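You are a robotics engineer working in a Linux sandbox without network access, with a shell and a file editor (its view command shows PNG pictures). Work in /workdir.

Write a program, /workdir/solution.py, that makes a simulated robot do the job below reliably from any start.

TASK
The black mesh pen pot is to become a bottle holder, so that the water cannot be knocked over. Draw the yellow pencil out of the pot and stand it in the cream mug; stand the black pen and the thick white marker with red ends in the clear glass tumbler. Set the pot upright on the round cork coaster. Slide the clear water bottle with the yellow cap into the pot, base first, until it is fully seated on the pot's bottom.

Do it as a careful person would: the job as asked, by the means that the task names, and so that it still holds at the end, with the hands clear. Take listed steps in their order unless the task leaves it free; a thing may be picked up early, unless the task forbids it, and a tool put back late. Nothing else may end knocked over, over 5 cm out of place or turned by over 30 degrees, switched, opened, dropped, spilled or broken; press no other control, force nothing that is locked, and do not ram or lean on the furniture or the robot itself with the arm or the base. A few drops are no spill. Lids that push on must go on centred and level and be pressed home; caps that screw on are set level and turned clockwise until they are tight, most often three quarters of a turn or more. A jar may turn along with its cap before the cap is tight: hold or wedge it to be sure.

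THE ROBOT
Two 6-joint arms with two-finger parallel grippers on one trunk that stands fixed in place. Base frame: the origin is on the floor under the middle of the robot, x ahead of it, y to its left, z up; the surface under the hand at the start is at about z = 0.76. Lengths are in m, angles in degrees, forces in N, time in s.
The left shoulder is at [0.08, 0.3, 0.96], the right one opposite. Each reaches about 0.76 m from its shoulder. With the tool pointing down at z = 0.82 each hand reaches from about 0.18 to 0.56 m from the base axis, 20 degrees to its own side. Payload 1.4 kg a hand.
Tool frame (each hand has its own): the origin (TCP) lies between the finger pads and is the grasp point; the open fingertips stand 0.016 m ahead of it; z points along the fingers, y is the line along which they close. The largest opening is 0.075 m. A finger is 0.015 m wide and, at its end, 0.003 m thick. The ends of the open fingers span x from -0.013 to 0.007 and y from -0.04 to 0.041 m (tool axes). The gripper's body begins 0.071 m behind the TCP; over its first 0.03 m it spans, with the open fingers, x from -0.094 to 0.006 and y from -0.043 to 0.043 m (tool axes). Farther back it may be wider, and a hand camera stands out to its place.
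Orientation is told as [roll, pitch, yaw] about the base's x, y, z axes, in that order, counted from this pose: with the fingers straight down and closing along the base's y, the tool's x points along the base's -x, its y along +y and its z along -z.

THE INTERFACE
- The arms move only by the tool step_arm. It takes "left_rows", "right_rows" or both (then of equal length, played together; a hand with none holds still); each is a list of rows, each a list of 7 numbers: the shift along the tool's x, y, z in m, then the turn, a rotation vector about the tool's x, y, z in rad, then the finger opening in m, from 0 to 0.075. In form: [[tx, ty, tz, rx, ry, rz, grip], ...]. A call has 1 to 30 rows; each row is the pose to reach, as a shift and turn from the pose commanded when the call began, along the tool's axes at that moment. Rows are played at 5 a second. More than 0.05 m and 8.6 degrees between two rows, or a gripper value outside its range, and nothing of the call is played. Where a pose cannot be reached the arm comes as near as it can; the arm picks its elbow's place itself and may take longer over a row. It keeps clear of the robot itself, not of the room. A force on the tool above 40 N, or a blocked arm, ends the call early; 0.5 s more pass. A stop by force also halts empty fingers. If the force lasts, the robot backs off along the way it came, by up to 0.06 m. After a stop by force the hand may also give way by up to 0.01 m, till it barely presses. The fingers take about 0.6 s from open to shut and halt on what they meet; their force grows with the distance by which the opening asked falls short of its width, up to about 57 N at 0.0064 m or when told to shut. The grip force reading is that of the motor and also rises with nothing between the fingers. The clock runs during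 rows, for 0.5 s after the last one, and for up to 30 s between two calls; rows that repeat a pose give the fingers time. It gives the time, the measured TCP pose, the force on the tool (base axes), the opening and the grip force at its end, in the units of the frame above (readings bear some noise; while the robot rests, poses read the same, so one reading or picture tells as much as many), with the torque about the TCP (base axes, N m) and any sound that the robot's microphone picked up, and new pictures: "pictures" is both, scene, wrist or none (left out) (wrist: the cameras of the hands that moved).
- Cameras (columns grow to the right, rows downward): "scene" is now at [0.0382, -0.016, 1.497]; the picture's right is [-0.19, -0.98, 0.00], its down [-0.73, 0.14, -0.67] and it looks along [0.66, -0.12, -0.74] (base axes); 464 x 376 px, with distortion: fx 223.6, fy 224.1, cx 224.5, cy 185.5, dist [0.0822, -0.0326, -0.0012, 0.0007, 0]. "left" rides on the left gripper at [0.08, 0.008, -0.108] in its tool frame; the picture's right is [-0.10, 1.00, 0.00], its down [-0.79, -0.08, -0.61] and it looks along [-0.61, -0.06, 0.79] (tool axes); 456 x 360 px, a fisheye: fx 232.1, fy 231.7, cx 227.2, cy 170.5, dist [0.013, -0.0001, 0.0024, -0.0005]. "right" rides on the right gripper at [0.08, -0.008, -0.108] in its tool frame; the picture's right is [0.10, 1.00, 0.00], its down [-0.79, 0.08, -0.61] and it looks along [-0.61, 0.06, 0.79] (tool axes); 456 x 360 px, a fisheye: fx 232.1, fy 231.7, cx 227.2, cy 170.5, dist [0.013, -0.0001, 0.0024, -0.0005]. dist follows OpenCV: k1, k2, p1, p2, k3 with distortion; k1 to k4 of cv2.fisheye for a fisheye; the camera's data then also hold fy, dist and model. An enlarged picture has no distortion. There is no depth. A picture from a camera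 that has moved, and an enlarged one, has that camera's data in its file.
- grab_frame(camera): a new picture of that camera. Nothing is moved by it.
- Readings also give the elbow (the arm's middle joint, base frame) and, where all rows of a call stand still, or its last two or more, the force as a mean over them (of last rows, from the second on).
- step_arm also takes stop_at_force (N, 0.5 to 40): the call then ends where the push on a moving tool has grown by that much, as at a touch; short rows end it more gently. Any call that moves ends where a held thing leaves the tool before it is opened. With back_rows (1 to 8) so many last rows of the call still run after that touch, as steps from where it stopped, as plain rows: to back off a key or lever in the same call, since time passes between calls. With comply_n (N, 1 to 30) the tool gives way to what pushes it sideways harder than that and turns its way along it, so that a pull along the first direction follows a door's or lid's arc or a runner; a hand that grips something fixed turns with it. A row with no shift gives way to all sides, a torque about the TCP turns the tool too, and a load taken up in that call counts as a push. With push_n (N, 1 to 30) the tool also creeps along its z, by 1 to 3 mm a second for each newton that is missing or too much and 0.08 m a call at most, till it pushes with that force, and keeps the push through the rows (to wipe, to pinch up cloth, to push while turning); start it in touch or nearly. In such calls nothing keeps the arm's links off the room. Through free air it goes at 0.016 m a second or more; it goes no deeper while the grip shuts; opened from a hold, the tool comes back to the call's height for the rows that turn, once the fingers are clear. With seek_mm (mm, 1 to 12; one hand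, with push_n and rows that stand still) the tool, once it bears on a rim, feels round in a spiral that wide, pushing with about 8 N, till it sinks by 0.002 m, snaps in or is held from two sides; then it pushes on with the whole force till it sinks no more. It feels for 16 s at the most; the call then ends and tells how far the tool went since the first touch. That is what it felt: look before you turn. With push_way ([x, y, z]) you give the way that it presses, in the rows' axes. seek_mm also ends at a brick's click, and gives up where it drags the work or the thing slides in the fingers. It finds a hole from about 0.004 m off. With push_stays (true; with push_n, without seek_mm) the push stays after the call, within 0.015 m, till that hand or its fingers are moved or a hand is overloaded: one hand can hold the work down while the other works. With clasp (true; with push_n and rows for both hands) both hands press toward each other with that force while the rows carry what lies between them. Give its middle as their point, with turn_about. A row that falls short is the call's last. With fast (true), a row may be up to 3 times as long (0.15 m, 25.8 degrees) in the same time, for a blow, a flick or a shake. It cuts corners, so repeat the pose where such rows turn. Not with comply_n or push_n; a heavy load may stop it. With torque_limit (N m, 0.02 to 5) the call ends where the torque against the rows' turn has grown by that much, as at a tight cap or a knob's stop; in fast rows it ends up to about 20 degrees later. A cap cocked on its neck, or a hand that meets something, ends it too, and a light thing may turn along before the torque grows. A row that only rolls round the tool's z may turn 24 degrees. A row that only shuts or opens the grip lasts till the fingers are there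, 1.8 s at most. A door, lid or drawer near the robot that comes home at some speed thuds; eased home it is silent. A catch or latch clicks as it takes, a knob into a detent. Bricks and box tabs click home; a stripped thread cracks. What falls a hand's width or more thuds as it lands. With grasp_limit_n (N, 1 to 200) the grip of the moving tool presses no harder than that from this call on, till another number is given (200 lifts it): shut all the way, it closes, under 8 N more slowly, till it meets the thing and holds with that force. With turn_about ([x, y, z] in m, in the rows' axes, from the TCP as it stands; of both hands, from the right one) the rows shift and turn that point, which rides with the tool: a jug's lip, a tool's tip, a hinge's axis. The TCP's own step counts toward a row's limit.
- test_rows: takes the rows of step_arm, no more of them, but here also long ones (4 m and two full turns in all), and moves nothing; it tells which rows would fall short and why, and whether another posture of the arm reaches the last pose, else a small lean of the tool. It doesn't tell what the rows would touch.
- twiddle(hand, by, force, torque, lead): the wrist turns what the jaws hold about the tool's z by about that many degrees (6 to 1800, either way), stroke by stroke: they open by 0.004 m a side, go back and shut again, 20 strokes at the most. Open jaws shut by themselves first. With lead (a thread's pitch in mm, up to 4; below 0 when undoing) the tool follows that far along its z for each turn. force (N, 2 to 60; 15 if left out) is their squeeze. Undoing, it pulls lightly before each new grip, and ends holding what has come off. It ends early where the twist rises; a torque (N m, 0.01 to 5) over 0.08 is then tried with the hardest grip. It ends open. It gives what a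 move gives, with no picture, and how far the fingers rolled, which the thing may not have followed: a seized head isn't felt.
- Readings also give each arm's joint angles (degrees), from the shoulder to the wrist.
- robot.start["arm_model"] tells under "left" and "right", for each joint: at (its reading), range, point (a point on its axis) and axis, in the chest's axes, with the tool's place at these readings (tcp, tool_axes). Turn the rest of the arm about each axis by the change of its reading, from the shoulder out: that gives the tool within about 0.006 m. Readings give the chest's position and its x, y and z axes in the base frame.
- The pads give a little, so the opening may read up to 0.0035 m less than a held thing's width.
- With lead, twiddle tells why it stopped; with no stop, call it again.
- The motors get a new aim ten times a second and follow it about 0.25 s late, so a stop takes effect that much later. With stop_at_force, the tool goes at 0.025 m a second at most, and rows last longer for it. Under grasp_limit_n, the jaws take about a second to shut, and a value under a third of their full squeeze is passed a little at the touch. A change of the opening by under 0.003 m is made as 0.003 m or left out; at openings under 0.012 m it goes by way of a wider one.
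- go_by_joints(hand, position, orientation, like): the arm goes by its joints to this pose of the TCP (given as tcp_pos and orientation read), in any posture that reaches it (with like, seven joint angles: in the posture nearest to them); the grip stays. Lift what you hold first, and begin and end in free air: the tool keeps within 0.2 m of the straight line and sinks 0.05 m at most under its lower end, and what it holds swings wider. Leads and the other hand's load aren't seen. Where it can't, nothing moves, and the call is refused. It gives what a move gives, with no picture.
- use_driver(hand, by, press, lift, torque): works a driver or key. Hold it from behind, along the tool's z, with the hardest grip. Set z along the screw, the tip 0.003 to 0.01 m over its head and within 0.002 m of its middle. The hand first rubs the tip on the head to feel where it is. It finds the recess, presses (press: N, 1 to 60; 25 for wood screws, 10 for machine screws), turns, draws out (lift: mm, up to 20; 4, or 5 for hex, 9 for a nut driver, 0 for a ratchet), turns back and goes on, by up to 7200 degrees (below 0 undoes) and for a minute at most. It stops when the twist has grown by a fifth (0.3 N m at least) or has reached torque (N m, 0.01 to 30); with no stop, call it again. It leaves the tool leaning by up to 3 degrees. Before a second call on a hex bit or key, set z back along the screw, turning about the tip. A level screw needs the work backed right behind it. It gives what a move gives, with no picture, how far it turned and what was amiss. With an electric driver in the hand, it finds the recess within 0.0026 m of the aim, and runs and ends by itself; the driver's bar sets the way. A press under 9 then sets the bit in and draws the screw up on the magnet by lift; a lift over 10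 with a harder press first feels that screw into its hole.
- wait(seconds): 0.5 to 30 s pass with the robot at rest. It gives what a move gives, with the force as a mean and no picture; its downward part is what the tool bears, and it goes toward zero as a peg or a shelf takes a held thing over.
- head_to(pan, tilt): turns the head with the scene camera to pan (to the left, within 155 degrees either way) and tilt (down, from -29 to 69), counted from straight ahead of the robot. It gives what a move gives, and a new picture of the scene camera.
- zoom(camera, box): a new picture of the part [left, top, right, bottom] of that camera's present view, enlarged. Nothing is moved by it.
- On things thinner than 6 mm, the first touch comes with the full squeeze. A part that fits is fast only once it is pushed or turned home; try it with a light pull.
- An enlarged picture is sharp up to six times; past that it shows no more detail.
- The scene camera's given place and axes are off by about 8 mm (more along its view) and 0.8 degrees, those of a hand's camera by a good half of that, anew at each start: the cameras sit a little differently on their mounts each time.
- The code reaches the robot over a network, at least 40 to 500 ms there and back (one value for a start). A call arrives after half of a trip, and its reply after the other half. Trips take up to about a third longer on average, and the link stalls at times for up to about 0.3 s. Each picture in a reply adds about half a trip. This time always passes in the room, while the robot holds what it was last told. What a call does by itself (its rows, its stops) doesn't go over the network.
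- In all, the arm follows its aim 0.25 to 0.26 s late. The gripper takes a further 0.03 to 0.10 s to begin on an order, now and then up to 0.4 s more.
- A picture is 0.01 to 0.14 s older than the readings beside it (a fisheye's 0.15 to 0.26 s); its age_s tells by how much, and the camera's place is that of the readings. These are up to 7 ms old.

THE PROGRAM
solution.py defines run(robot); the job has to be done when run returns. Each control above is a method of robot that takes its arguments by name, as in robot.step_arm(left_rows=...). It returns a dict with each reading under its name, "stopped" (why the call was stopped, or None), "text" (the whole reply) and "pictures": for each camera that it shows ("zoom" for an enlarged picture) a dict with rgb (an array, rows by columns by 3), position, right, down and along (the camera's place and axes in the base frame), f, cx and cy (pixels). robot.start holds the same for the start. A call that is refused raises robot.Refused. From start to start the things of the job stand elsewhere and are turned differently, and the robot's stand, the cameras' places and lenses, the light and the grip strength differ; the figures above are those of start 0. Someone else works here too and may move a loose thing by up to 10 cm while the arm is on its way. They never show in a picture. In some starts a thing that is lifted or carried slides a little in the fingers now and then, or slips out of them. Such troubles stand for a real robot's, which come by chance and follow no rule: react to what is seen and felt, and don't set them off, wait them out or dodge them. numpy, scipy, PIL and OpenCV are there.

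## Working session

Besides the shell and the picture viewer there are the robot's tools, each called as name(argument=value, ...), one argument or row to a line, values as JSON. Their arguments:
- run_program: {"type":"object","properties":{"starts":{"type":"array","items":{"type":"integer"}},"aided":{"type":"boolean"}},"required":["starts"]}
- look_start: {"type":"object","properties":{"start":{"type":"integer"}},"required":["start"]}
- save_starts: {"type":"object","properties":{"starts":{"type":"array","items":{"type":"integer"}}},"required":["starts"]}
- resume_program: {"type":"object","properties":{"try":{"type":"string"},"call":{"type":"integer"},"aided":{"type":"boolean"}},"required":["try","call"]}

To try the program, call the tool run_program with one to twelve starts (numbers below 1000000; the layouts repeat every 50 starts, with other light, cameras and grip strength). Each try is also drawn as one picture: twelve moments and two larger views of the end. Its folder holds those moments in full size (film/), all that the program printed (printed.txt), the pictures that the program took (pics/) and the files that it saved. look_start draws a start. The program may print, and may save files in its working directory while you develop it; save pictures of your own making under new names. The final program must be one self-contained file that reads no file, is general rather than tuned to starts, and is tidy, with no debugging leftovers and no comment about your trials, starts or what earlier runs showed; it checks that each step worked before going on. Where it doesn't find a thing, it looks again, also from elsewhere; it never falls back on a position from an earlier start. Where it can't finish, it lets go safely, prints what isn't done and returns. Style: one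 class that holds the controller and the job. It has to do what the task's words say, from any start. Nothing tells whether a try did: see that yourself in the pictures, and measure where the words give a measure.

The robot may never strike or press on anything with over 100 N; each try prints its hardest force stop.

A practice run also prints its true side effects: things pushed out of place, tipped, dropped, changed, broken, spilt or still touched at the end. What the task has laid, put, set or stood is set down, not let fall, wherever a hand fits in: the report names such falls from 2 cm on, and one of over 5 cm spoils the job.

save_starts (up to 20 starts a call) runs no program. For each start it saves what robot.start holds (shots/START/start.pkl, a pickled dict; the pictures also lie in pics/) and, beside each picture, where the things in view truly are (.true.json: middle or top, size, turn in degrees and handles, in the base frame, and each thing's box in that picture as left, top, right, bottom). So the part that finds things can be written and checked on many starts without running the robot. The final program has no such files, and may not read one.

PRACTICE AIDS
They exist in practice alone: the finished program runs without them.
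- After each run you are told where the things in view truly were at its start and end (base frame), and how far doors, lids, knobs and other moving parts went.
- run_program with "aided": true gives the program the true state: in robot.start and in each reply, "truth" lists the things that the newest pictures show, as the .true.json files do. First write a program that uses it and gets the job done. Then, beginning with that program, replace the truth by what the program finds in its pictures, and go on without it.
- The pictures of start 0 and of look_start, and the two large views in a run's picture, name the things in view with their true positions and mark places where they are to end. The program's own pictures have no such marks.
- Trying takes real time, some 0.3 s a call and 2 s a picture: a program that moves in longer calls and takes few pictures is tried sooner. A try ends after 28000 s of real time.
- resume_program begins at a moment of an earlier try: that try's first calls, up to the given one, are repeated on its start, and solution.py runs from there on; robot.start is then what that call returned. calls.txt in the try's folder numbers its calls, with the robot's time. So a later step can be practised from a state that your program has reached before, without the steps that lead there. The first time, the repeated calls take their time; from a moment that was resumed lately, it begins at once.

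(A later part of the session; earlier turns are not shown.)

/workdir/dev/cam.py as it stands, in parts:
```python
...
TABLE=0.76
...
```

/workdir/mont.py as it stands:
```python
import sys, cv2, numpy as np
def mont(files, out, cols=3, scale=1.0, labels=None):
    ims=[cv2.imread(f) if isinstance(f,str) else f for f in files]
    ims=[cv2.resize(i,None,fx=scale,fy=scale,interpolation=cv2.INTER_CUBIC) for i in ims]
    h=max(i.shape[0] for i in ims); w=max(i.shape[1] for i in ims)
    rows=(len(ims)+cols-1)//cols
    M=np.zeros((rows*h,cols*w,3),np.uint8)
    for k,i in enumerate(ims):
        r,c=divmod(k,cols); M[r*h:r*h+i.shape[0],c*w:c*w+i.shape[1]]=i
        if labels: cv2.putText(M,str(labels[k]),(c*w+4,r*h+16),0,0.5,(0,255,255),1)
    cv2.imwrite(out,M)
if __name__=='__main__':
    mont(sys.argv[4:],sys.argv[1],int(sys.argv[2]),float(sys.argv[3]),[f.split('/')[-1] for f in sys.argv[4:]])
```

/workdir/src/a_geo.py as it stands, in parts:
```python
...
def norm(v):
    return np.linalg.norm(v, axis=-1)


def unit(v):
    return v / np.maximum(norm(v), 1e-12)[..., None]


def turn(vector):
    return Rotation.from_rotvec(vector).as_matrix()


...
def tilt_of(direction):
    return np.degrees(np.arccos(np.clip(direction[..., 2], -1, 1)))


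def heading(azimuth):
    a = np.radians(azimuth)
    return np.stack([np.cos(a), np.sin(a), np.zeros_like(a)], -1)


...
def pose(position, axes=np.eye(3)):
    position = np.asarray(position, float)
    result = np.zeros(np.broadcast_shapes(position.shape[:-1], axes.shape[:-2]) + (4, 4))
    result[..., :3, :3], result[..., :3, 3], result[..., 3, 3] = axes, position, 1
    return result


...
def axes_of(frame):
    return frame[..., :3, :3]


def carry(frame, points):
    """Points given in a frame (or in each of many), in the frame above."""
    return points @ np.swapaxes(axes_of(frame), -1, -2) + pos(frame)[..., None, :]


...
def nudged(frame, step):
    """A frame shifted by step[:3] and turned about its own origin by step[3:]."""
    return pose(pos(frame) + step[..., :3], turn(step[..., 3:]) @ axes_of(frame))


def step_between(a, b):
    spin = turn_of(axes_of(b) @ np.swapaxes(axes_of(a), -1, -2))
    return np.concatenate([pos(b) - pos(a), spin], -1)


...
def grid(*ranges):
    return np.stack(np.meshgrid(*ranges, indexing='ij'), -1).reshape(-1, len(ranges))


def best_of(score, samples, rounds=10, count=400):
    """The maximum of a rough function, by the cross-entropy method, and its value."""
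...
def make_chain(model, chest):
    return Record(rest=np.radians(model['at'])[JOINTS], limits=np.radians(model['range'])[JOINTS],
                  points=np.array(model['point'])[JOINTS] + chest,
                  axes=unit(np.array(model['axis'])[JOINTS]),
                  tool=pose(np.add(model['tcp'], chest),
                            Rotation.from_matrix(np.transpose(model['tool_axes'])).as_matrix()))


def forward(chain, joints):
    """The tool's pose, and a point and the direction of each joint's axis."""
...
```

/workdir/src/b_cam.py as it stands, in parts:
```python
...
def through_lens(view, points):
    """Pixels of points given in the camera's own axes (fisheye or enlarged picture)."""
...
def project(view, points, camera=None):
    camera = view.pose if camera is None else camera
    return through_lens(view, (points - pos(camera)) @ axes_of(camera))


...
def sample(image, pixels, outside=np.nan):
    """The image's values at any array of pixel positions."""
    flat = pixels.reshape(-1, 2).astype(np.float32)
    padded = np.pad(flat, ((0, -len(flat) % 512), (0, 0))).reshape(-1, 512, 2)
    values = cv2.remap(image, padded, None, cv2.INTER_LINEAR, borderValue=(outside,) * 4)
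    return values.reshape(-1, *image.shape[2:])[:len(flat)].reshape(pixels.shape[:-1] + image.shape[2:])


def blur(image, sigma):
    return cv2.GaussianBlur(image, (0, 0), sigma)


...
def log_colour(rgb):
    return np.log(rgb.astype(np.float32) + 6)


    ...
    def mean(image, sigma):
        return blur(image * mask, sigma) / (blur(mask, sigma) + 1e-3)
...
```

View /workdir/view/a.png

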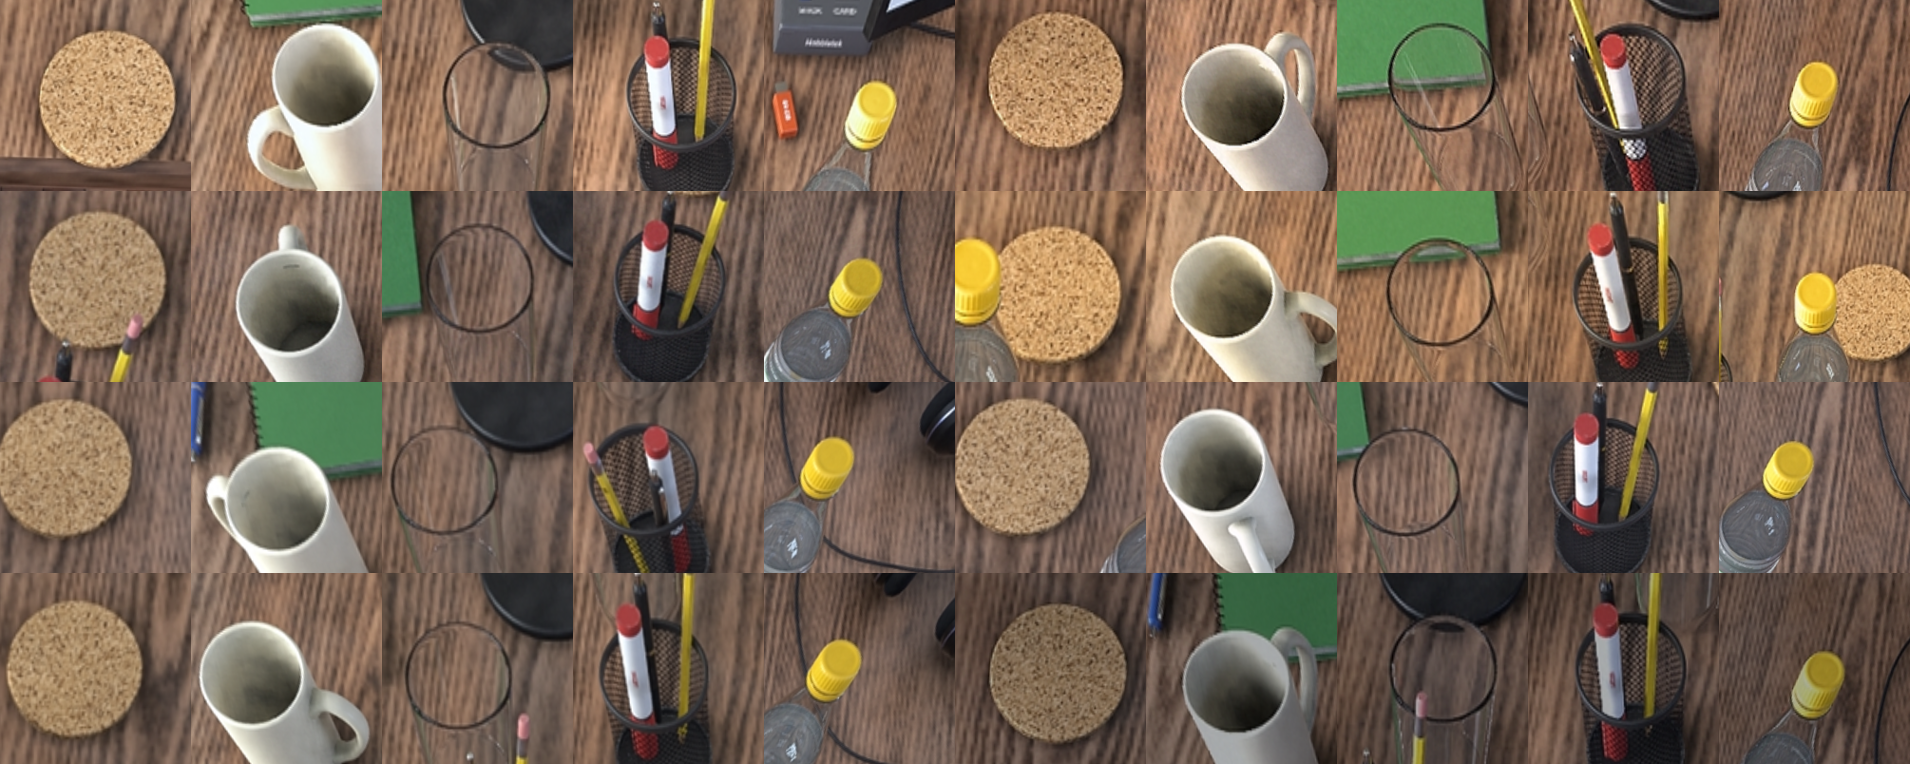

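```bash
cd /workdir; cat > src/c_find.py <<'E'


# ---------------------------------------------------------------- finding things

def tones(view):
    """How strongly each pixel shows each of TONES; NaN where the robot hides the view."""
    if view.tones is None:
        def channels(sigma):
            tone = log_colour(blur(view.rgb.astype(np.float32), sigma))
            return tone.mean(2), tone[..., 0] - tone[..., 1], tone[..., 1] - tone[..., 2]
        light, warm, yellow = channels(0.5)
        soft_light, soft_warm, soft_yellow = channels(1.2)
        view.tones = dict(dark=-light / 0.45, light=light / 0.3, cool=-warm / 0.15, pale=(light - 2 * warm) / 0.6,
                          cork=(soft_yellow - soft_warm + 0.25 * soft_light) / 0.2,
                          yellow=(yellow - np.abs(warm - 0.1) + 0.3 * light) / 0.6,
                          red=(warm - 0.5 * np.abs(yellow)) / 0.45,
                          white=(light - np.abs(warm) - np.abs(yellow)) / 0.6,
                          pink=(warm - yellow + 0.6 * light) / 0.4,
                          black=-(light + np.abs(warm) + np.abs(yellow)) / 0.6)
        if view.hidden is not None:
            for image in view.tones.values():
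                image[view.hidden] = np.nan
    return view.tones


def probes(tone, heights, angles, inside, outside, also=None, rise=0, weight=1.0):
    """Spots on a round thing that show more of a tone than one or two spots beside them.

    In mm and degrees, in a frame at the thing's foot with z along its axis and x towards the camera.
    """
    height, angle = grid(np.atleast_1d(heights), np.atleast_1d(angles)).T
    spots = [radius * heading(angle) + (height + lift)[:, None] * UP
             for radius, lift in ((inside, 0), (outside, rise), (outside if also is None else also, rise))]
    return Record(tone=tone, spots=np.stack(spots, 1).astype(np.float32) / 1000, weight=weight / len(height))


def evidence(looks, view, feet, axes, shown=None):
    """For each guess of a thing's foot and axis: how well the view bears it out, and how much of it is in view."""
    if len(feet) > 4000:
        parts = [evidence(looks, view, feet[i:i + 4000], axes[i:i + 4000], shown) for i in range(0, len(feet), 4000)]
        return np.concatenate(parts, 1)
    side = unit(np.cross(axes, pos(view.pose) - feet))
    frames = pose(feet, np.stack([np.cross(side, axes), side, axes], -1))
    in_camera = (np.linalg.inv(view.pose) @ frames).astype(np.float32)
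    result = np.zeros((2, len(feet)))
    for look in looks:
        pixels = through_lens(view, carry(in_camera, look.spots.reshape(-1, 3)))
        value = sample(tones(view)[look.tone], pixels).reshape(len(feet), -1, 3)
        contrast = np.maximum(np.tanh(value[..., 0] - np.maximum(value[..., 1], value[..., 2])), -0.4)
        if shown is not None:
            contrast[~shown(view, carry(frames, look.spots[:, 0]))] = np.nan
        result += look.weight * np.array([np.nansum(contrast, 1), np.isfinite(contrast).sum(1)])
    return result / sum(look.weight * len(look.spots) for look in looks)
E
cat > dev/looks.py <<'E'
ROUND=np.arange(0,360,15); NEAR=np.arange(-75,76,15); FAR=NEAR+180; FLANKS=[90,270]
LOOKS={
 'coaster':[probes('cork',5,ROUND,47.5,52.5,weight=2),probes('cork',5,ROUND,43,58)],
 'mug':[probes('pale',94,FAR,37.5,40.5),probes('light',94.5,NEAR,37,33),probes('pale',[15,30,45,60,75,88],FLANKS,37,41),probes('pale',2,NEAR,35,41,weight=0.5)],
 'tumbler':[probes('dark',91,np.arange(0,360,10),38.5,41,36)],
 'pen pot':[probes('dark',97,FAR,38.5,42,35),probes('black',97,NEAR,38.5,35,weight=0.5),probes('dark',1,NEAR,38,42),probes('dark',[10,25,40,55,70,85],FLANKS,36.5,42)],
 'water bottle':[probes('yellow',[197,202,207,212],FLANKS,14,18),probes('yellow',215,FAR,14,18)],
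}
E
cat > dev/t9.py <<'E'
import sys; sys.path[:0]=['dev','.']
from cal import *
exec(open('src/c_find.py').read()); exec(open('dev/looks.py').read())
D=pickle.load(open('dev/D.pkl','rb'))
def ev(n,V,xy):
    feet=np.c_[xy,np.full(len(xy),TABLE)]; ax=np.tile(UP,(len(xy),1))
    return sum(evidence(LOOKS[n],v,feet,ax) for v in V)
for d in D:
    G=grid(np.arange(.3,.85,.0025),np.arange(-.48,.52,.0025)); E=[];X=[];s=''
    for n in LOOKS:
        t0=time.time(); e=ev(n,[d.scene],G)[0]; 
        if n=='tumbler': e[norm(G-d.truth['pen pot']['centre'][:2])<0.05]=0
        c=G[e.argmax()]; second=e[norm(G-c)>0.04].max()
        xy,val=best_of(lambda xy:ev(n,[d.scene],xy)[0],c+grid(*[np.arange(-3,3.1,.5)/1000]*2),3,100)
        t=np.array(d.truth['lid' if n=='water bottle' else n]['centre'][:2])
        if n=='mug': t=t-0.019*heading(d.truth[n]['yaw'])[:2]*(norm(np.array(d.truth[n]['handles'][0][:2])-t)<0.04)
        E.append(xy-t); X.append(t); s+=' %s %.2f/%.2f'%(n[:3],val,second)
    E=np.array(E)*1000; X=np.array(X)-[0.04,0]
    A=np.zeros((len(X),2,4)); A[:,0,0]=A[:,1,1]=1; A[:,0,2]=-X[:,1]; A[:,1,2]=X[:,0]; A[:,:,3]=X; A=A.reshape(-1,4)
    x=np.linalg.lstsq(A,E.ravel(),rcond=None)[0]
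    print(d.name[4:],s,'t%.1f'%(time.time()-t0),'fit',x*[1,1,.057,.1],'res',(E.ravel()-A@x).round(1))
E
python3 dev/t9.py
```

```text
start10  coa 0.86/0.44 mug 0.91/0.35 tum 0.52/0.08 pen 0.50/0.27 wat 0.74/0.44 t0.2 fit [16.32  5.15 -2.26 -2.76] res [-2.1 -0.8  4.4 -6.8  0.3  5.3 -6.2  2.2  3.5  0.1]
start13  coa 0.85/0.44 mug 0.87/0.37 tum 0.79/0.09 pen 0.57/0.48 wat 0.82/0.45 t0.2 fit [-6.99  4.63  1.39  4.29] res [ -4.6 -21.7  -5.  -21.2   1.7 -36.1  18.4  91.8 -10.3 -12.8]
start14  coa 0.76/0.44 mug 0.91/0.33 tum 0.50/0.07 pen 0.40/0.31 wat 0.93/0.46 t0.2 fit [ -2.13 -10.5    1.2    0.87] res [ 2.  -0.8 -8.4 -0.4  5.3 -4.1  2.3  2.2 -1.2  3.2]
start17  coa 0.60/0.44 mug 0.86/0.40 tum 0.75/0.05 pen 0.50/0.28 wat 0.75/0.46 t0.2 fit [-18.21   6.6   -1.04   2.48] res [-0.4  2.2  0.6  8.1 -3.1 -6.5 -0.  -4.5  2.8  0.7]
start2  coa 0.82/0.42 mug 0.79/0.35 tum 0.46/0.10 pen 0.46/0.23 wat 0.92/0.46 t0.2 fit [14.82 -5.2   2.48 -2.51] res [ 1.9  0.2 -2.5 -6.4  4.4  3.9 -1.7  4.2 -2.1 -2. ]
start3  coa 0.85/0.46 mug 0.93/0.42 tum 0.70/0.06 pen 0.46/0.33 wat 0.92/0.40 t0.2 fit [ 6.12 11.95  0.79 -0.09] res [ 0.6  1.9  8.8  3.8 -7.2  0.5 -4.3 -5.1  2.  -1.1]
start4  coa 0.81/0.42 mug 0.86/0.31 tum 0.59/0.05 pen 0.58/0.35 wat 0.92/0.43 t0.2 fit [-7.04  8.38  0.83  1.02] res [-0.2 -0.7  2.   8.4 -3.1 -4.2 -2.8 -6.1  4.   2.5]
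start5  coa 0.84/0.49 mug 0.78/0.35 tum 0.45/0.06 pen 0.48/0.28 wat 0.83/0.48 t0.2 fit [-12.61 -12.28   0.86   1.63] res [ 0.   1.6 -4.2  3.4  2.7 -5.   4.  -1.2 -2.6  1.2]
start6  coa 0.84/0.43 mug 0.92/0.35 tum 0.72/0.05 pen 0.44/0.34 wat 0.89/0.45 t0.2 fit [ 8.29 -6.08  1.89 -2.48] res [ 0.3  0.8  1.1 -7.1  1.6  4.7 -2.2  4.4 -0.7 -2.9]
start7  coa 0.76/0.45 mug 0.87/0.33 tum 0.66/0.05 pen 0.50/0.34 wat 0.78/0.42 t0.2 fit [-5.09 -2.79 -0.82  2.39] res [-2.1  1.1 -2.8  7.2  1.4 -5.9  2.6 -5.   0.9  2.5]
start8  coa 0.80/0.42 mug 0.88/0.39 tum 0.29/0.06 pen 0.60/0.29 wat 0.90/0.46 t0.2 fit [ -8.58 -11.54   2.49   2.03] res [-0.3 -0.3 -6.8  4.1  2.1 -5.5  2.6 -2.6  2.4  4.3]
start9  coa 0.79/0.45 mug 0.84/0.32 tum 0.66/0.07 pen 0.47/0.34 wat 0.61/0.53 t0.2 fit [ 4.62 -4.42 -0.52 -2.6 ] res [ 2.2  1.7  0.9 -5.3  1.5  4.5 -4.1  2.4 -0.6 -3.4]
```

```bash
cd /workdir; sed -i "s/\*(norm(np.array(d.truth\[n\]\['handles'\]\[0\]\[:2\])-t)<0.04)//" dev/t9.py; python3 dev/t9.py | cut -c1-8,88-
```

```text
start10  [ 1.18  0.97 -1.36 -0.12] res [ 0.2  0.2  1.   0.7 -0.1 -0.5 -1.1 -1.2 -0.   0.8]
start13  [ 8.19 11.53  0.72  1.88] res [ -6.7 -22.1   4.1 -25.3  -2.1 -29.9  15.5  94.7 -10.7 -17.5]
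start14  [ 5.27  1.03 -0.27  0.23] res [ 0.2  0.7  1.2  0.4 -0.6 -0.3 -1.5 -0.5  0.7 -0.3]
start17  [-2.37  2.17 -0.6  -0.58] res [ 1.1 -0.5  0.5 -0.4 -0.1  0.1 -1.5 -0.5 -0.1  1.3]
start2  [ 3.83  0.95  2.16 -0.24] res [ 0.5  0.2  1.1  1.   0.1 -0.9 -2.1 -1.2  0.4  0.9]
start3  [ 4.89 -1.11  2.3  -0.78] res [ 0.8  0.3  0.4  0.2  0.3  0.3 -1.2 -1.8 -0.3  1.1]
start4  [ 3.26 -1.23  1.43 -1.09] res [ 1.4  0.2  0.3 -0.2  0.8  0.1 -2.1 -0.7 -0.4  0.6]
start5  [-2.29  2.74 -0.93  0.48] res [-0.5  0.3  1.  -0.1 -0.2 -0.2 -1.6 -0.3  1.2  0.3]
start6  [-2.71 -2.53  1.86 -0.23] res [-0.5  0.3  0.9  2.1  0.3 -0.2 -0.9 -2.6  0.2  0.4]
start7  [ 8.36  1.93 -1.54 -0.12] res [ 0.5  1.2  1.7  0.1  0.4 -0.7 -2.7 -0.5  0.1 -0.1]
start8  [ 5.28  2.19  1.04 -0.1 ] res [ 0.1  0.2  1.5  0.5  0.1  0.3 -2.4 -0.7  0.7 -0.3]
start9  [-11.14  -0.89  -0.5    0.25] res [-0.9  0.4  1.1  0.7 -0.1 -0.4 -1.2 -1.1  1.1  0.5]
```

```bash
cd /workdir; cat > dev/t10.py <<'E'
import sys; sys.path[:0]=['dev','.']
from cal import *
D=pickle.load(open('dev/D.pkl','rb'))
fit=np.array([[1.18,.97,-1.36],[0,0,np.nan],[5.27,1.03,-.27],[-2.37,2.17,-.6],[3.83,.95,2.16],[4.89,-1.11,2.3],[3.26,-1.23,1.43],[-2.29,2.74,-.93],[-2.71,-2.53,1.86],[8.36,1.93,-1.54],[5.28,2.19,1.04],[-11.14,-.89,-.5]])
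S=[]
for d,f in zip(D,fit):
    if np.isnan(f[2]): continue
    st=pickle.load(open(f'runs/{d.name}/log.pkl','rb'))[0][1]
    W=np.linalg.inv(pose([0.04+f[0]/1000,f[1]/1000,0],turn(UP*np.radians(f[2])))@pose([-0.04,0,0]))
    print(d.name,'true scene err',step_between(nudged(d.scene.pose,-d.state[:6]),W@d.scene.pose)*[1000,1000,1000,57,57,57])
    for h in SIDES:
        ch=make_chain(st['arm_model'][h],st['chest position']); rows=[]
        for r in d.hands:
            if r.h!=h: continue
            T,P,A=forward(ch,r.q); M=W@r.v.pose@np.linalg.inv(r.mount)
            com=[(P[1]+P[2])/2,(P[2]+P[3])/2,(P[3]+P[4])/2,carry(T,np.array([[-0.04,0,-0.11]]))[0]]
            tau=np.array([sum(A[j]@np.cross(c-P[j],[0,0,-9.8*mm]) for c,mm,f in zip(com,[1.4,1,.5,.8],[1,2,3,5]) if j<=f) for j in range(6)])
            rows.append(Record(e=step_between(T,M),J=np.c_[np.cross(A,pos(T)-P),A].T,T=T,P=P,A=A,q=r.q,tau=tau))
        S.append(rows)
names='off*6 loc*6 meas_p meas_r base*3 baserot mount_p mount_r link compl*2'.split()
def nll(lp,ret=False):
    s=np.exp(lp); tot=0; I=[]
    for rows in S:
        G=np.vstack([np.c_[r.J*s[:6],np.eye(6)[:,:3]*s[14:17]/57*100/1000*10,np.r_[np.cross(np.eye(3),pos(r.T)-r.P[0]).T,np.eye(3)]*s[17],np.r_[axes_of(r.T),np.zeros((3,3))]*s[18]*.1745/1000*57.3*57.3/10/1,np.r_[np.cross(axes_of(r.T).T,axes_of(r.T)@[-.08,0,.108]).T,axes_of(r.T)]*s[19],np.r_[np.array([r.P[2]-r.P[1],r.P[3]-r.P[2]]).T,np.zeros((3,2))]*s[20],r.J*r.tau*s[[21,21,21,22,22,22]]]*np.pi/180 for r in rows])
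        K=G@G.T
        for i,r in enumerate(rows):
            Jl=r.J*s[6:12]*np.pi/180; K[6*i:6*i+6,6*i:6*i+6]+=Jl@Jl.T+np.diag([s[12]/1000]*3+[s[13]*np.pi/180]*3)**2
        e=np.concatenate([r.e for r in rows]); tot+=e@np.linalg.solve(K,e)/2+np.linalg.slogdet(K)[1]/2
    return tot
from scipy.optimize import minimize
x0=np.log([1,.5,.5,2,1.5,1.5,.1,.1,.1,.3,.3,.3,.3,.05,10,10,10,.3,1,.3,.3,.1,.5])
r=minimize(nll,x0,method='L-BFGS-B',options=dict(maxiter=60)); s=np.exp(r.x)
print(r.fun,'off',s[:6],'loc',s[6:12],'meas',s[12:14],'base mm',s[14:17]/57*np.pi/180*1000,'baserot',s[17],'mount mm',s[18]*.1745*57.3*57.3/10*np.pi/180,'mountrot',s[19],'link %',s[20]*np.pi/1.8,'compl',s[21:])
E
time python3 dev/t10.py
```

```text
006_start10 true scene err [ 0.03  7.56 -0.92  0.52  0.29 -0.03]
006_start14 true scene err [ 2.95 -1.15  4.17 -0.13 -1.05 -0.31]
006_start17 true scene err [-7.86 -3.84  0.45 -0.22 -0.32  1.1 ]
006_start2 true scene err [ 9.91 -3.03  0.17 -0.53  0.41 -0.49]
006_start3 true scene err [-1.71  2.63 -5.34  0.07 -0.54 -0.74]
006_start4 true scene err [-0.83  0.67 -0.66 -0.01  0.12 -0.71]
006_start5 true scene err [ 2.86 -3.07 -1.51  0.08  0.08  0.35]
006_start6 true scene err [-9.96  8.45  7.28 -0.31  0.11 -0.6 ]
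006_start7 true scene err [ 6.91 -3.66 -9.34  0.1   0.37 -0.91]
006_start8 true scene err [ 4.27  5.33 -4.9  -0.69  0.48  0.47]
006_start9 true scene err [-3.17  4.06  0.21 -0.43  0.26 -0.27]
-4321.200199250409 off [0.01 0.16 0.49 2.16 1.32 1.88] loc [0.13 0.   0.08 0.03 0.   0.  ] meas [0.32 0.09] base mm [10.11  2.62  0.91] baserot 0.50403716907411 mount mm 0.846108191187994 mountrot 0.2890270511254392 link % 0.7596269578874184 compl [0.05 1.17]
real	0m18.580s
user	0m24.295s
sys	0m0.247s
```

```bash
cd /workdir; cat > dev/t11.py <<'E'
import sys; sys.path[:0]=['dev','.']
from cal import *
from mont import mont
exec(open('src/c_find.py').read()); exec(open('dev/looks.py').read())
D=pickle.load(open('dev/D.pkl','rb'))
def ev(n,V,xy):
    feet=np.c_[xy,np.full(len(xy),TABLE)]; ax=np.tile(UP,(len(xy),1))
    return sum(evidence(LOOKS[n],v,feet,ax) for v in V)
def side(v,c,H=0.23,W=0.05,step=0.0004):
    c=np.r_[c,TABLE]; s=unit(np.cross(UP,pos(v.pose)-c)); z=np.arange(H,-0.02,-step); y=np.arange(-W,W,step)
    P=c+z[:,None,None]*UP+y[None,:,None]*s
    im=np.ascontiguousarray(sample(v.rgb,project(v,P),0)[...,::-1])
    for k in range(0,int(H*1000),20): r=int((H-k/1000)/step); cv2.line(im,(0,r),(12,r),(0,0,255)); cv2.putText(im,str(k),(12,r+4),0,.4,(0,255,255))
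    for k in range(-40,41,10): x=int((W+k/1000)/step); cv2.line(im,(x,0),(x,10),(0,0,255))
    return im
ims=[]
for d in [D[k] for k in (3,5,10)]:
    for n,t in (('water bottle','lid'),('pen pot','pen pot')):
        xy,val=best_of(lambda xy:ev(n,[d.scene],xy)[0],np.array(d.truth[t]['centre'][:2])+grid(*[np.arange(-35,35,1)/1000]*2),3,100)
        for r in d.hands[-2:] if n[0]=='w' else d.hands[-2:-1]: ims.append(side(r.v,xy))
        if n[0]=='w' and d is D[3]: ims.append(side(d.scene,xy))
mont(ims[:7],'view/a.png',7,1)
E
python3 dev/t11.py
```

```text
(no output)
```

View /workdir/view/a.png

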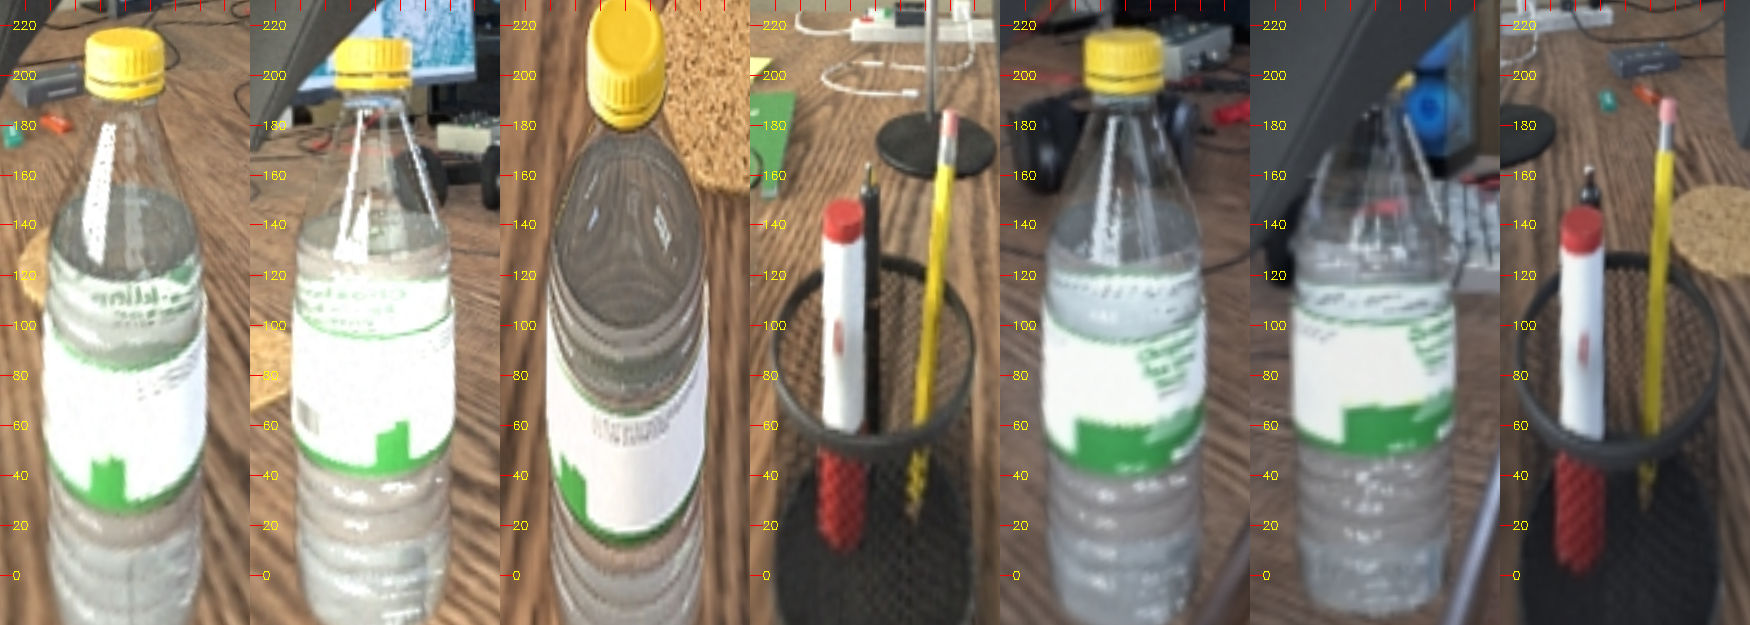

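```bash
cd /workdir; python3 - <<'E'
s=open('src/c_find.py').read()
s=s.replace("def evidence(looks, view, feet, axes, shown=None):","def evidence(looks, view, feet, axes):").replace("axes[i:i + 4000], shown)","axes[i:i + 4000])")
s=s.replace("""        if shown is not None:
            contrast[~shown(view, carry(frames, look.spots[:, 0]))] = np.nan
""","")
open('src/c_find.py','w').write(s)
E
cat > dev/looks.py <<'E'
ROUND=np.arange(0,360,15); NEAR=np.arange(-75,76,15); FAR=NEAR+180; FLANKS=[90,270]
LOOKS={
 'coaster':[probes('cork',5,ROUND,47.5,52.5,weight=2),probes('cork',5,ROUND,44,58)],
 'mug':[probes('pale',94.5,FAR,37,40),probes('light',94.5,NEAR,36.5,33),probes('pale',[15,30,45,60,75,88],FLANKS,37,41),probes('pale',2,NEAR,35,41,weight=0.5)],
 'tumbler':[probes('dark',91,np.arange(0,360,10),38.5,41,36)],
 'pen pot':[probes('dark',96,ROUND,38.5,42,35,weight=2),probes('black',96,FAR,38.5,43,weight=1),probes('dark',2,NEAR,38,42),probes('dark',[10,25,40,55,70,85],FLANKS,36.5,42)],
 'water bottle':[probes('yellow',[197,202,207,212],FLANKS,14,18),probes('yellow',215,FAR,14,18,weight=0.7),probes('cool',[62,72,82,92,102],FLANKS,30,34.5),probes('pale',[62,72,82,92,102],FLANKS,30,34.5,weight=0.5),probes('cool',[10,22,34,46,120],FLANKS,27,35,weight=0.5)],
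 'stand':[probes('black',8,ROUND,55,62),probes('black',8,ROUND,40,70)],
 'pencil':[probes('yellow',np.arange(30,150,9),FLANKS,2,6,-6,weight=4),probes('yellow',145,0,2,2,rise=8,weight=.5),probes('pink',167,FLANKS,1.5,6,weight=.4),probes('pink',169,0,0,0,rise=9,weight=.4)],
 'marker pen':[probes('white',np.arange(55,124,8),FLANKS,6,11,weight=2.5),probes('red',[10,22,34],FLANKS,6.5,12,-12),probes('red',132,FLANKS,6,11,-11,weight=.7),probes('red',135,180,6,11,weight=.5),probes('red',132,0,8,8,rise=-9,weight=.5),probes('red',39,0,9,9,rise=12,weight=.3)],
 'pen':[probes('black',np.arange(25,95,12),FLANKS,2.5,7.5,weight=1.5),probes('black',np.arange(98,132,6),FLANKS,2.5,7.5,weight=3),probes('black',129,0,0,0,rise=16,weight=.5)],
}
E
cat > dev/t12.py <<'E'
import sys; sys.path[:0]=['dev','.']
from cal import *
from mont import mont
exec(open('src/c_find.py').read()); exec(open('dev/looks.py').read())
D=pickle.load(open('dev/D.pkl','rb'))
def ev(n,V,xy,z=0):
    feet=np.c_[xy,np.full(len(xy),TABLE+z)]; ax=np.tile(UP,(len(xy),1))
    return sum(evidence(LOOKS[n],v,feet,ax) for v in V)
names=['coaster','mug','pen pot','water bottle','tumbler']
RES=[];HD={n:[] for n in names}; ims=[]
for d in D:
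    for r in d.hands: r.v.hidden=np.zeros(r.v.rgb.shape[:2],bool); r.v.hidden[150:]=True
    G=grid(np.arange(.3,.9,.0025),np.arange(-.48,.52,.0025)); E=[];X=[];s=''; F={}
    for n in names+['stand']:
        e=ev(n,[d.scene],G)[0]
        if n=='tumbler': e[norm(G-F['pen pot'])<0.05]=0
        c=G[e.argmax()]; second=e[norm(G-c)>0.04].max()
        xy,val=best_of(lambda xy:ev(n,[d.scene],xy)[0],c+grid(*[np.arange(-3,3.1,.5)/1000]*2),3,100); F[n]=xy; s+=' %s %.2f/%.2f'%(n[:3],val,second)
        if n=='stand': break
        t=np.array(d.truth['lid' if n=='water bottle' else n]['centre'][:2])
        if n=='mug': t=t-0.019*heading(d.truth[n]['yaw'])[:2]
        E.append(xy-t); X.append(t)
        for r in d.hands:
            e0=ev(n,[r.v],xy[None])[:,0]
            if e0[1]>0.9 and norm(pos(r.v.pose)[:2]-xy)<0.35:
                x2,v2=best_of(lambda xy:ev(n,[r.v],xy)[0],xy+grid(*[np.arange(-6,6.1,.5)/1000]*2),2,100); u=unit(xy-pos(r.v.pose)[:2]); HD[n].append([1000*(x2-xy)@u,1000*(x2-xy)@[-u[1],u[0]],v2])
    E=np.array(E)*1000; X=np.array(X)
    A=np.zeros((len(X),2,4)); A[:,0,0]=A[:,1,1]=1; A[:,0,2]=-X[:,1]; A[:,1,2]=X[:,0]; A[:,:,3]=X; A=A.reshape(-1,4)
    x=np.linalg.lstsq(A,E.ravel(),rcond=None)[0]; res=(E.ravel()-A@x).reshape(-1,2); u=unit(X); RES.append(np.c_[(res*u).sum(1),res[:,1]*u[:,0]-res[:,0]*u[:,1]])
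    V=[d.zoom]+[r.v for r in d.hands if r.tag=='pens' and r.h=='left'][:2]; c=F['pen pot']; s+=' |'
    im=[cv2.resize(np.ascontiguousarray(v.rgb[...,::-1]),None,fx=k,fy=k) for v,k in zip(V,(1,2,2))]
    for n,L in (('pencil',.172),('marker pen',.135),('pen',.142)):
        def shape(x): return np.c_[c+x[:,:2],np.full(len(x),TABLE+.003)],unit(np.c_[x[:,2:]-x[:,:2],np.full(len(x),.095)])
        def sc(x): return sum(evidence(LOOKS[n],v,*shape(x))[0] for v in V)/len(V)-20*np.maximum(norm(x[:,:2])-.035,0)
        rng=np.random.default_rng(0); x=rng.uniform(-.036,.036,(25000,4)); x=x[(norm(x[:,:2])<.035)&(norm(x[:,2:])<.036)]; t0=time.time()
        b,val=best_of(sc,x,10); f,a=shape(b[None]); mid=(f+a*L/2)[0]
        top=lambda x:(lambda f,a:f+a*L*.8)(*shape(x)); y=x[norm(top(x)-top(b[None]))>0.014]; second=sc(y).max()
        t=np.array(d.truth[n]['centre'][:2]); tp=np.array(d.truth['pen pot']['centre'][:2]); rel=t-tp; rel=rel+x.dtype.type(0); yaw=np.linalg.lstsq(A,E.ravel(),rcond=None)[0][2]/1000; rel=rel+yaw*np.array([-rel[1],rel[0]])
        s+=' %s %.2f/%.2f %s t%.0f'%(n[:4],val,second,((mid[:2]-c-rel)*1000).round(1),tilt_of(a[0]))
        for v,i,k in zip(V,im,(1,2,2)):
            u=(project(v,np.r_[f,f+a*L])+.5)*k-.5
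            for p in u: cv2.circle(i,tuple(int(q) for q in p),3,(255,255,0),-1)
    print(d.name[9:],s)
print('scene radial,tangential bias',np.mean(RES,0).T,np.std(RES,0).T)
for n in names: h=np.array(HD[n]); print(n,len(h),'hand-scene median',np.median(h,0),'sd',h.std(0),'min score',h[:,2].min())
d=D[0]; 
E
time python3 dev/t12.py
```

```text
10  coa 0.86/0.44 mug 0.89/0.36 pen 0.40/0.29 wat 0.82/0.35 tum 0.52/0.08 sta 0.58/0.50 | penc 0.61/0.36 [3.4 0.1] t5 mark 0.86/0.34 [ 2.8 -0.5] t1 pen 0.56/0.44 [-29.3 -10.8] t1
13  coa 0.85/0.44 mug 0.85/0.36 pen 0.64/0.40 wat 0.84/0.34 tum 0.11/0.08 sta 0.57/0.53 | penc 0.08/0.07 [-38.5 -52.5] t15 mark 0.11/0.09 [ 21.2 -20.3] t27 pen 0.32/0.21 [  4.9 -58.4] t23
14  coa 0.76/0.44 mug 0.88/0.31 pen 0.42/0.31 wat 0.89/0.43 tum 0.07/0.05 sta 0.47/0.41 | penc 0.06/0.01 [-42.1  24.1] t32 mark 0.10/0.08 [13.7 -3.7] t9 pen 0.20/0.14 [-17.7  22.2] t11
17  coa 0.59/0.44 mug 0.85/0.39 pen 0.50/0.40 wat 0.81/0.33 tum 0.12/0.05 sta 0.57/0.53 | penc 0.05/0.04 [-43.8   6.9] t19 mark 0.11/0.09 [-16.3 -22.7] t26 pen 0.30/0.23 [-24.1 -29.2] t32
2  coa 0.82/0.42 mug 0.77/0.34 pen 0.42/0.31 wat 0.89/0.33 tum 0.46/0.10 sta 0.58/0.48 | penc 0.80/0.26 [1.8 1.2] t8 mark 0.66/0.26 [5.8 0.9] t4 pen 0.69/0.57 [3.6 0.4] t3
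3  coa 0.85/0.45 mug 0.92/0.40 pen 0.56/0.33 wat 0.89/0.41 tum 0.09/0.04 sta 0.46/0.40 | penc 0.05/0.03 [-25.6  57.7] t36 mark 0.09/0.05 [-9.9 20.5] t29 pen 0.32/0.15 [-36.8  -5.6] t37
4  coa 0.81/0.42 mug 0.85/0.29 pen 0.48/0.43 wat 0.89/0.34 tum 0.59/0.05 sta 0.52/0.50 | penc 0.66/0.40 [2.4 1.2] t7 mark 0.87/0.35 [ 3.3 -0.1] t1 pen 0.73/0.44 [ 5.1 -0.3] t3
5  coa 0.84/0.49 mug 0.76/0.32 pen 0.41/0.23 wat 0.83/0.33 tum 0.45/0.06 sta 0.55/0.51 | penc 0.68/0.39 [1.9 0.5] t6 mark 0.89/0.31 [ 1.5 -0.5] t1 pen 0.52/0.49 [-31.4 -11. ] t1
6  coa 0.84/0.43 mug 0.90/0.32 pen 0.54/0.32 wat 0.88/0.39 tum 0.06/0.05 sta 0.56/0.50 | penc 0.03/0.03 [-0.5  0.9] t15 mark 0.07/0.06 [ 9.1 42.1] t13 pen 0.30/0.16 [12.4 15.4] t40
7  coa 0.76/0.45 mug 0.86/0.34 pen 0.46/0.37 wat 0.82/0.29 tum 0.66/0.05 sta 0.53/0.51 | penc 0.60/0.15 [0.4 2.8] t7 mark 0.82/0.30 [0.5 3. ] t2 pen 0.74/0.45 [ 3.1 -1. ] t8
8  coa 0.80/0.42 mug 0.86/0.38 pen 0.46/0.22 wat 0.88/0.33 tum 0.29/0.06 sta 0.59/0.53 | penc 0.82/0.33 [1.2 1.7] t8 mark 0.86/0.38 [ 2.7 -1. ] t0 pen 0.70/0.60 [-18.9  -0.3] t1
9  coa 0.79/0.45 mug 0.83/0.32 pen 0.46/0.40 wat 0.69/0.29 tum 0.66/0.07 sta 0.45/0.38 | penc 0.39/0.11 [1.7 1.7] t8 mark 0.80/0.31 [0.1 3. ] t2 pen 0.60/0.42 [8.6 3.4] t10
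scene radial,tangential bias [[ -8.83 -16.91  37.25  -3.32  -2.22]
 [-12.6    6.74  25.49 -17.83   1.74]] [[26.39 41.43 53.79 16.65 72.87]
 [23.5  42.74 72.72 23.3  93.66]]
coaster 22 hand-scene median [-0.74 -0.06  0.66] sd [0.85 0.84 0.09] min score 0.3468986219829983
mug 22 hand-scene median [ 0.92 -0.31  0.72] sd [0.51 0.6  0.09] min score 0.4865869164982915
pen pot 28 hand-scene median [-1.91  1.    0.29] sd [2.34 1.2  0.11] min score 0.04250282500729415
water bottle 20 hand-scene median [-2.34 -0.38  0.73] sd [2.56 0.85 0.11] min score 0.30814797954784856
tumbler 29 hand-scene median [-0.5  -0.48 -0.01] sd [3.49 2.2  0.07] min score -0.07232637537850274
real	0m45.724s
user	0m44.673s
sys	0m4.172s
```

```bash
cd /workdir; cat > dev/t13.py <<'E'
import sys; sys.path[:0]=['dev','.']
from cal import *
from mont import mont
exec(open('src/c_find.py').read()); exec(open('dev/looks.py').read())
D=pickle.load(open('dev/D.pkl','rb'))
def ev(n,V,xy,z=0):
    feet=np.c_[xy,np.full(len(xy),TABLE+z)]; ax=np.tile(UP,(len(xy),1))
    return sum(evidence(LOOKS[n],v,feet,ax) for v in V)
def ortho(v,z,c,half=0.06,step=0.0005,circ=()):
    u=unit(c-pos(v.pose)[:2]); a=np.arange(-half,half,step); g=grid(-a,-a); P=np.c_[c+g[:,:1]*u+g[:,1:]*[-u[1],u[0]],np.full(len(a)**2,z)]
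    im=np.ascontiguousarray(sample(v.rgb,project(v,P).reshape(len(a),len(a),2),0)[...,::-1])
    for r in circ:
        for t in np.arange(0,360,30): p=(half+r*heading(t)[:2])/step; cv2.circle(im,(int(round(p[0])),int(round(p[1]))),1,(0,255,255),-1)
    return im
ims=[]
for d in [D[k] for k in (0,5,7,10)]:
    loc=lambda n:best_of(lambda xy:ev(n,[d.scene],xy)[0],np.array(d.truth[n]['centre'][:2])+grid(*[np.arange(-35,35,1)/1000]*2),3,100)[0]
    t=loc('tumbler'); p=loc('pen pot')
    near=sorted([r.v for r in d.hands if ev('tumbler',[r.v],t[None])[1,0]>0.9 and project(r.v,np.r_[t,.85])[1]<130],key=lambda v:norm(pos(v.pose)[:2]-t))
    G=grid(np.arange(.7,.9,.0025),np.arange(-.1,.2,.0025)); s=G[ev('stand',[d.scene],G)[0].argmax()]
    ims+=[ortho(d.scene,.851,t,circ=[.0385]),ortho(near[0],.851,t,circ=[.0385]),ortho(near[1],.851,t),ortho(d.zoom,.856,p,circ=[.0385]),ortho(d.hands[-2].v,.856,p,circ=[.0385]),ortho(d.hands[-3].v,.856,p),ortho(d.scene,.768,s,.09,.00075,circ=[.0585])]
mont(ims,'view/a.png',7,1.1)
E
python3 dev/t13.py
```

```text
(no output)
```

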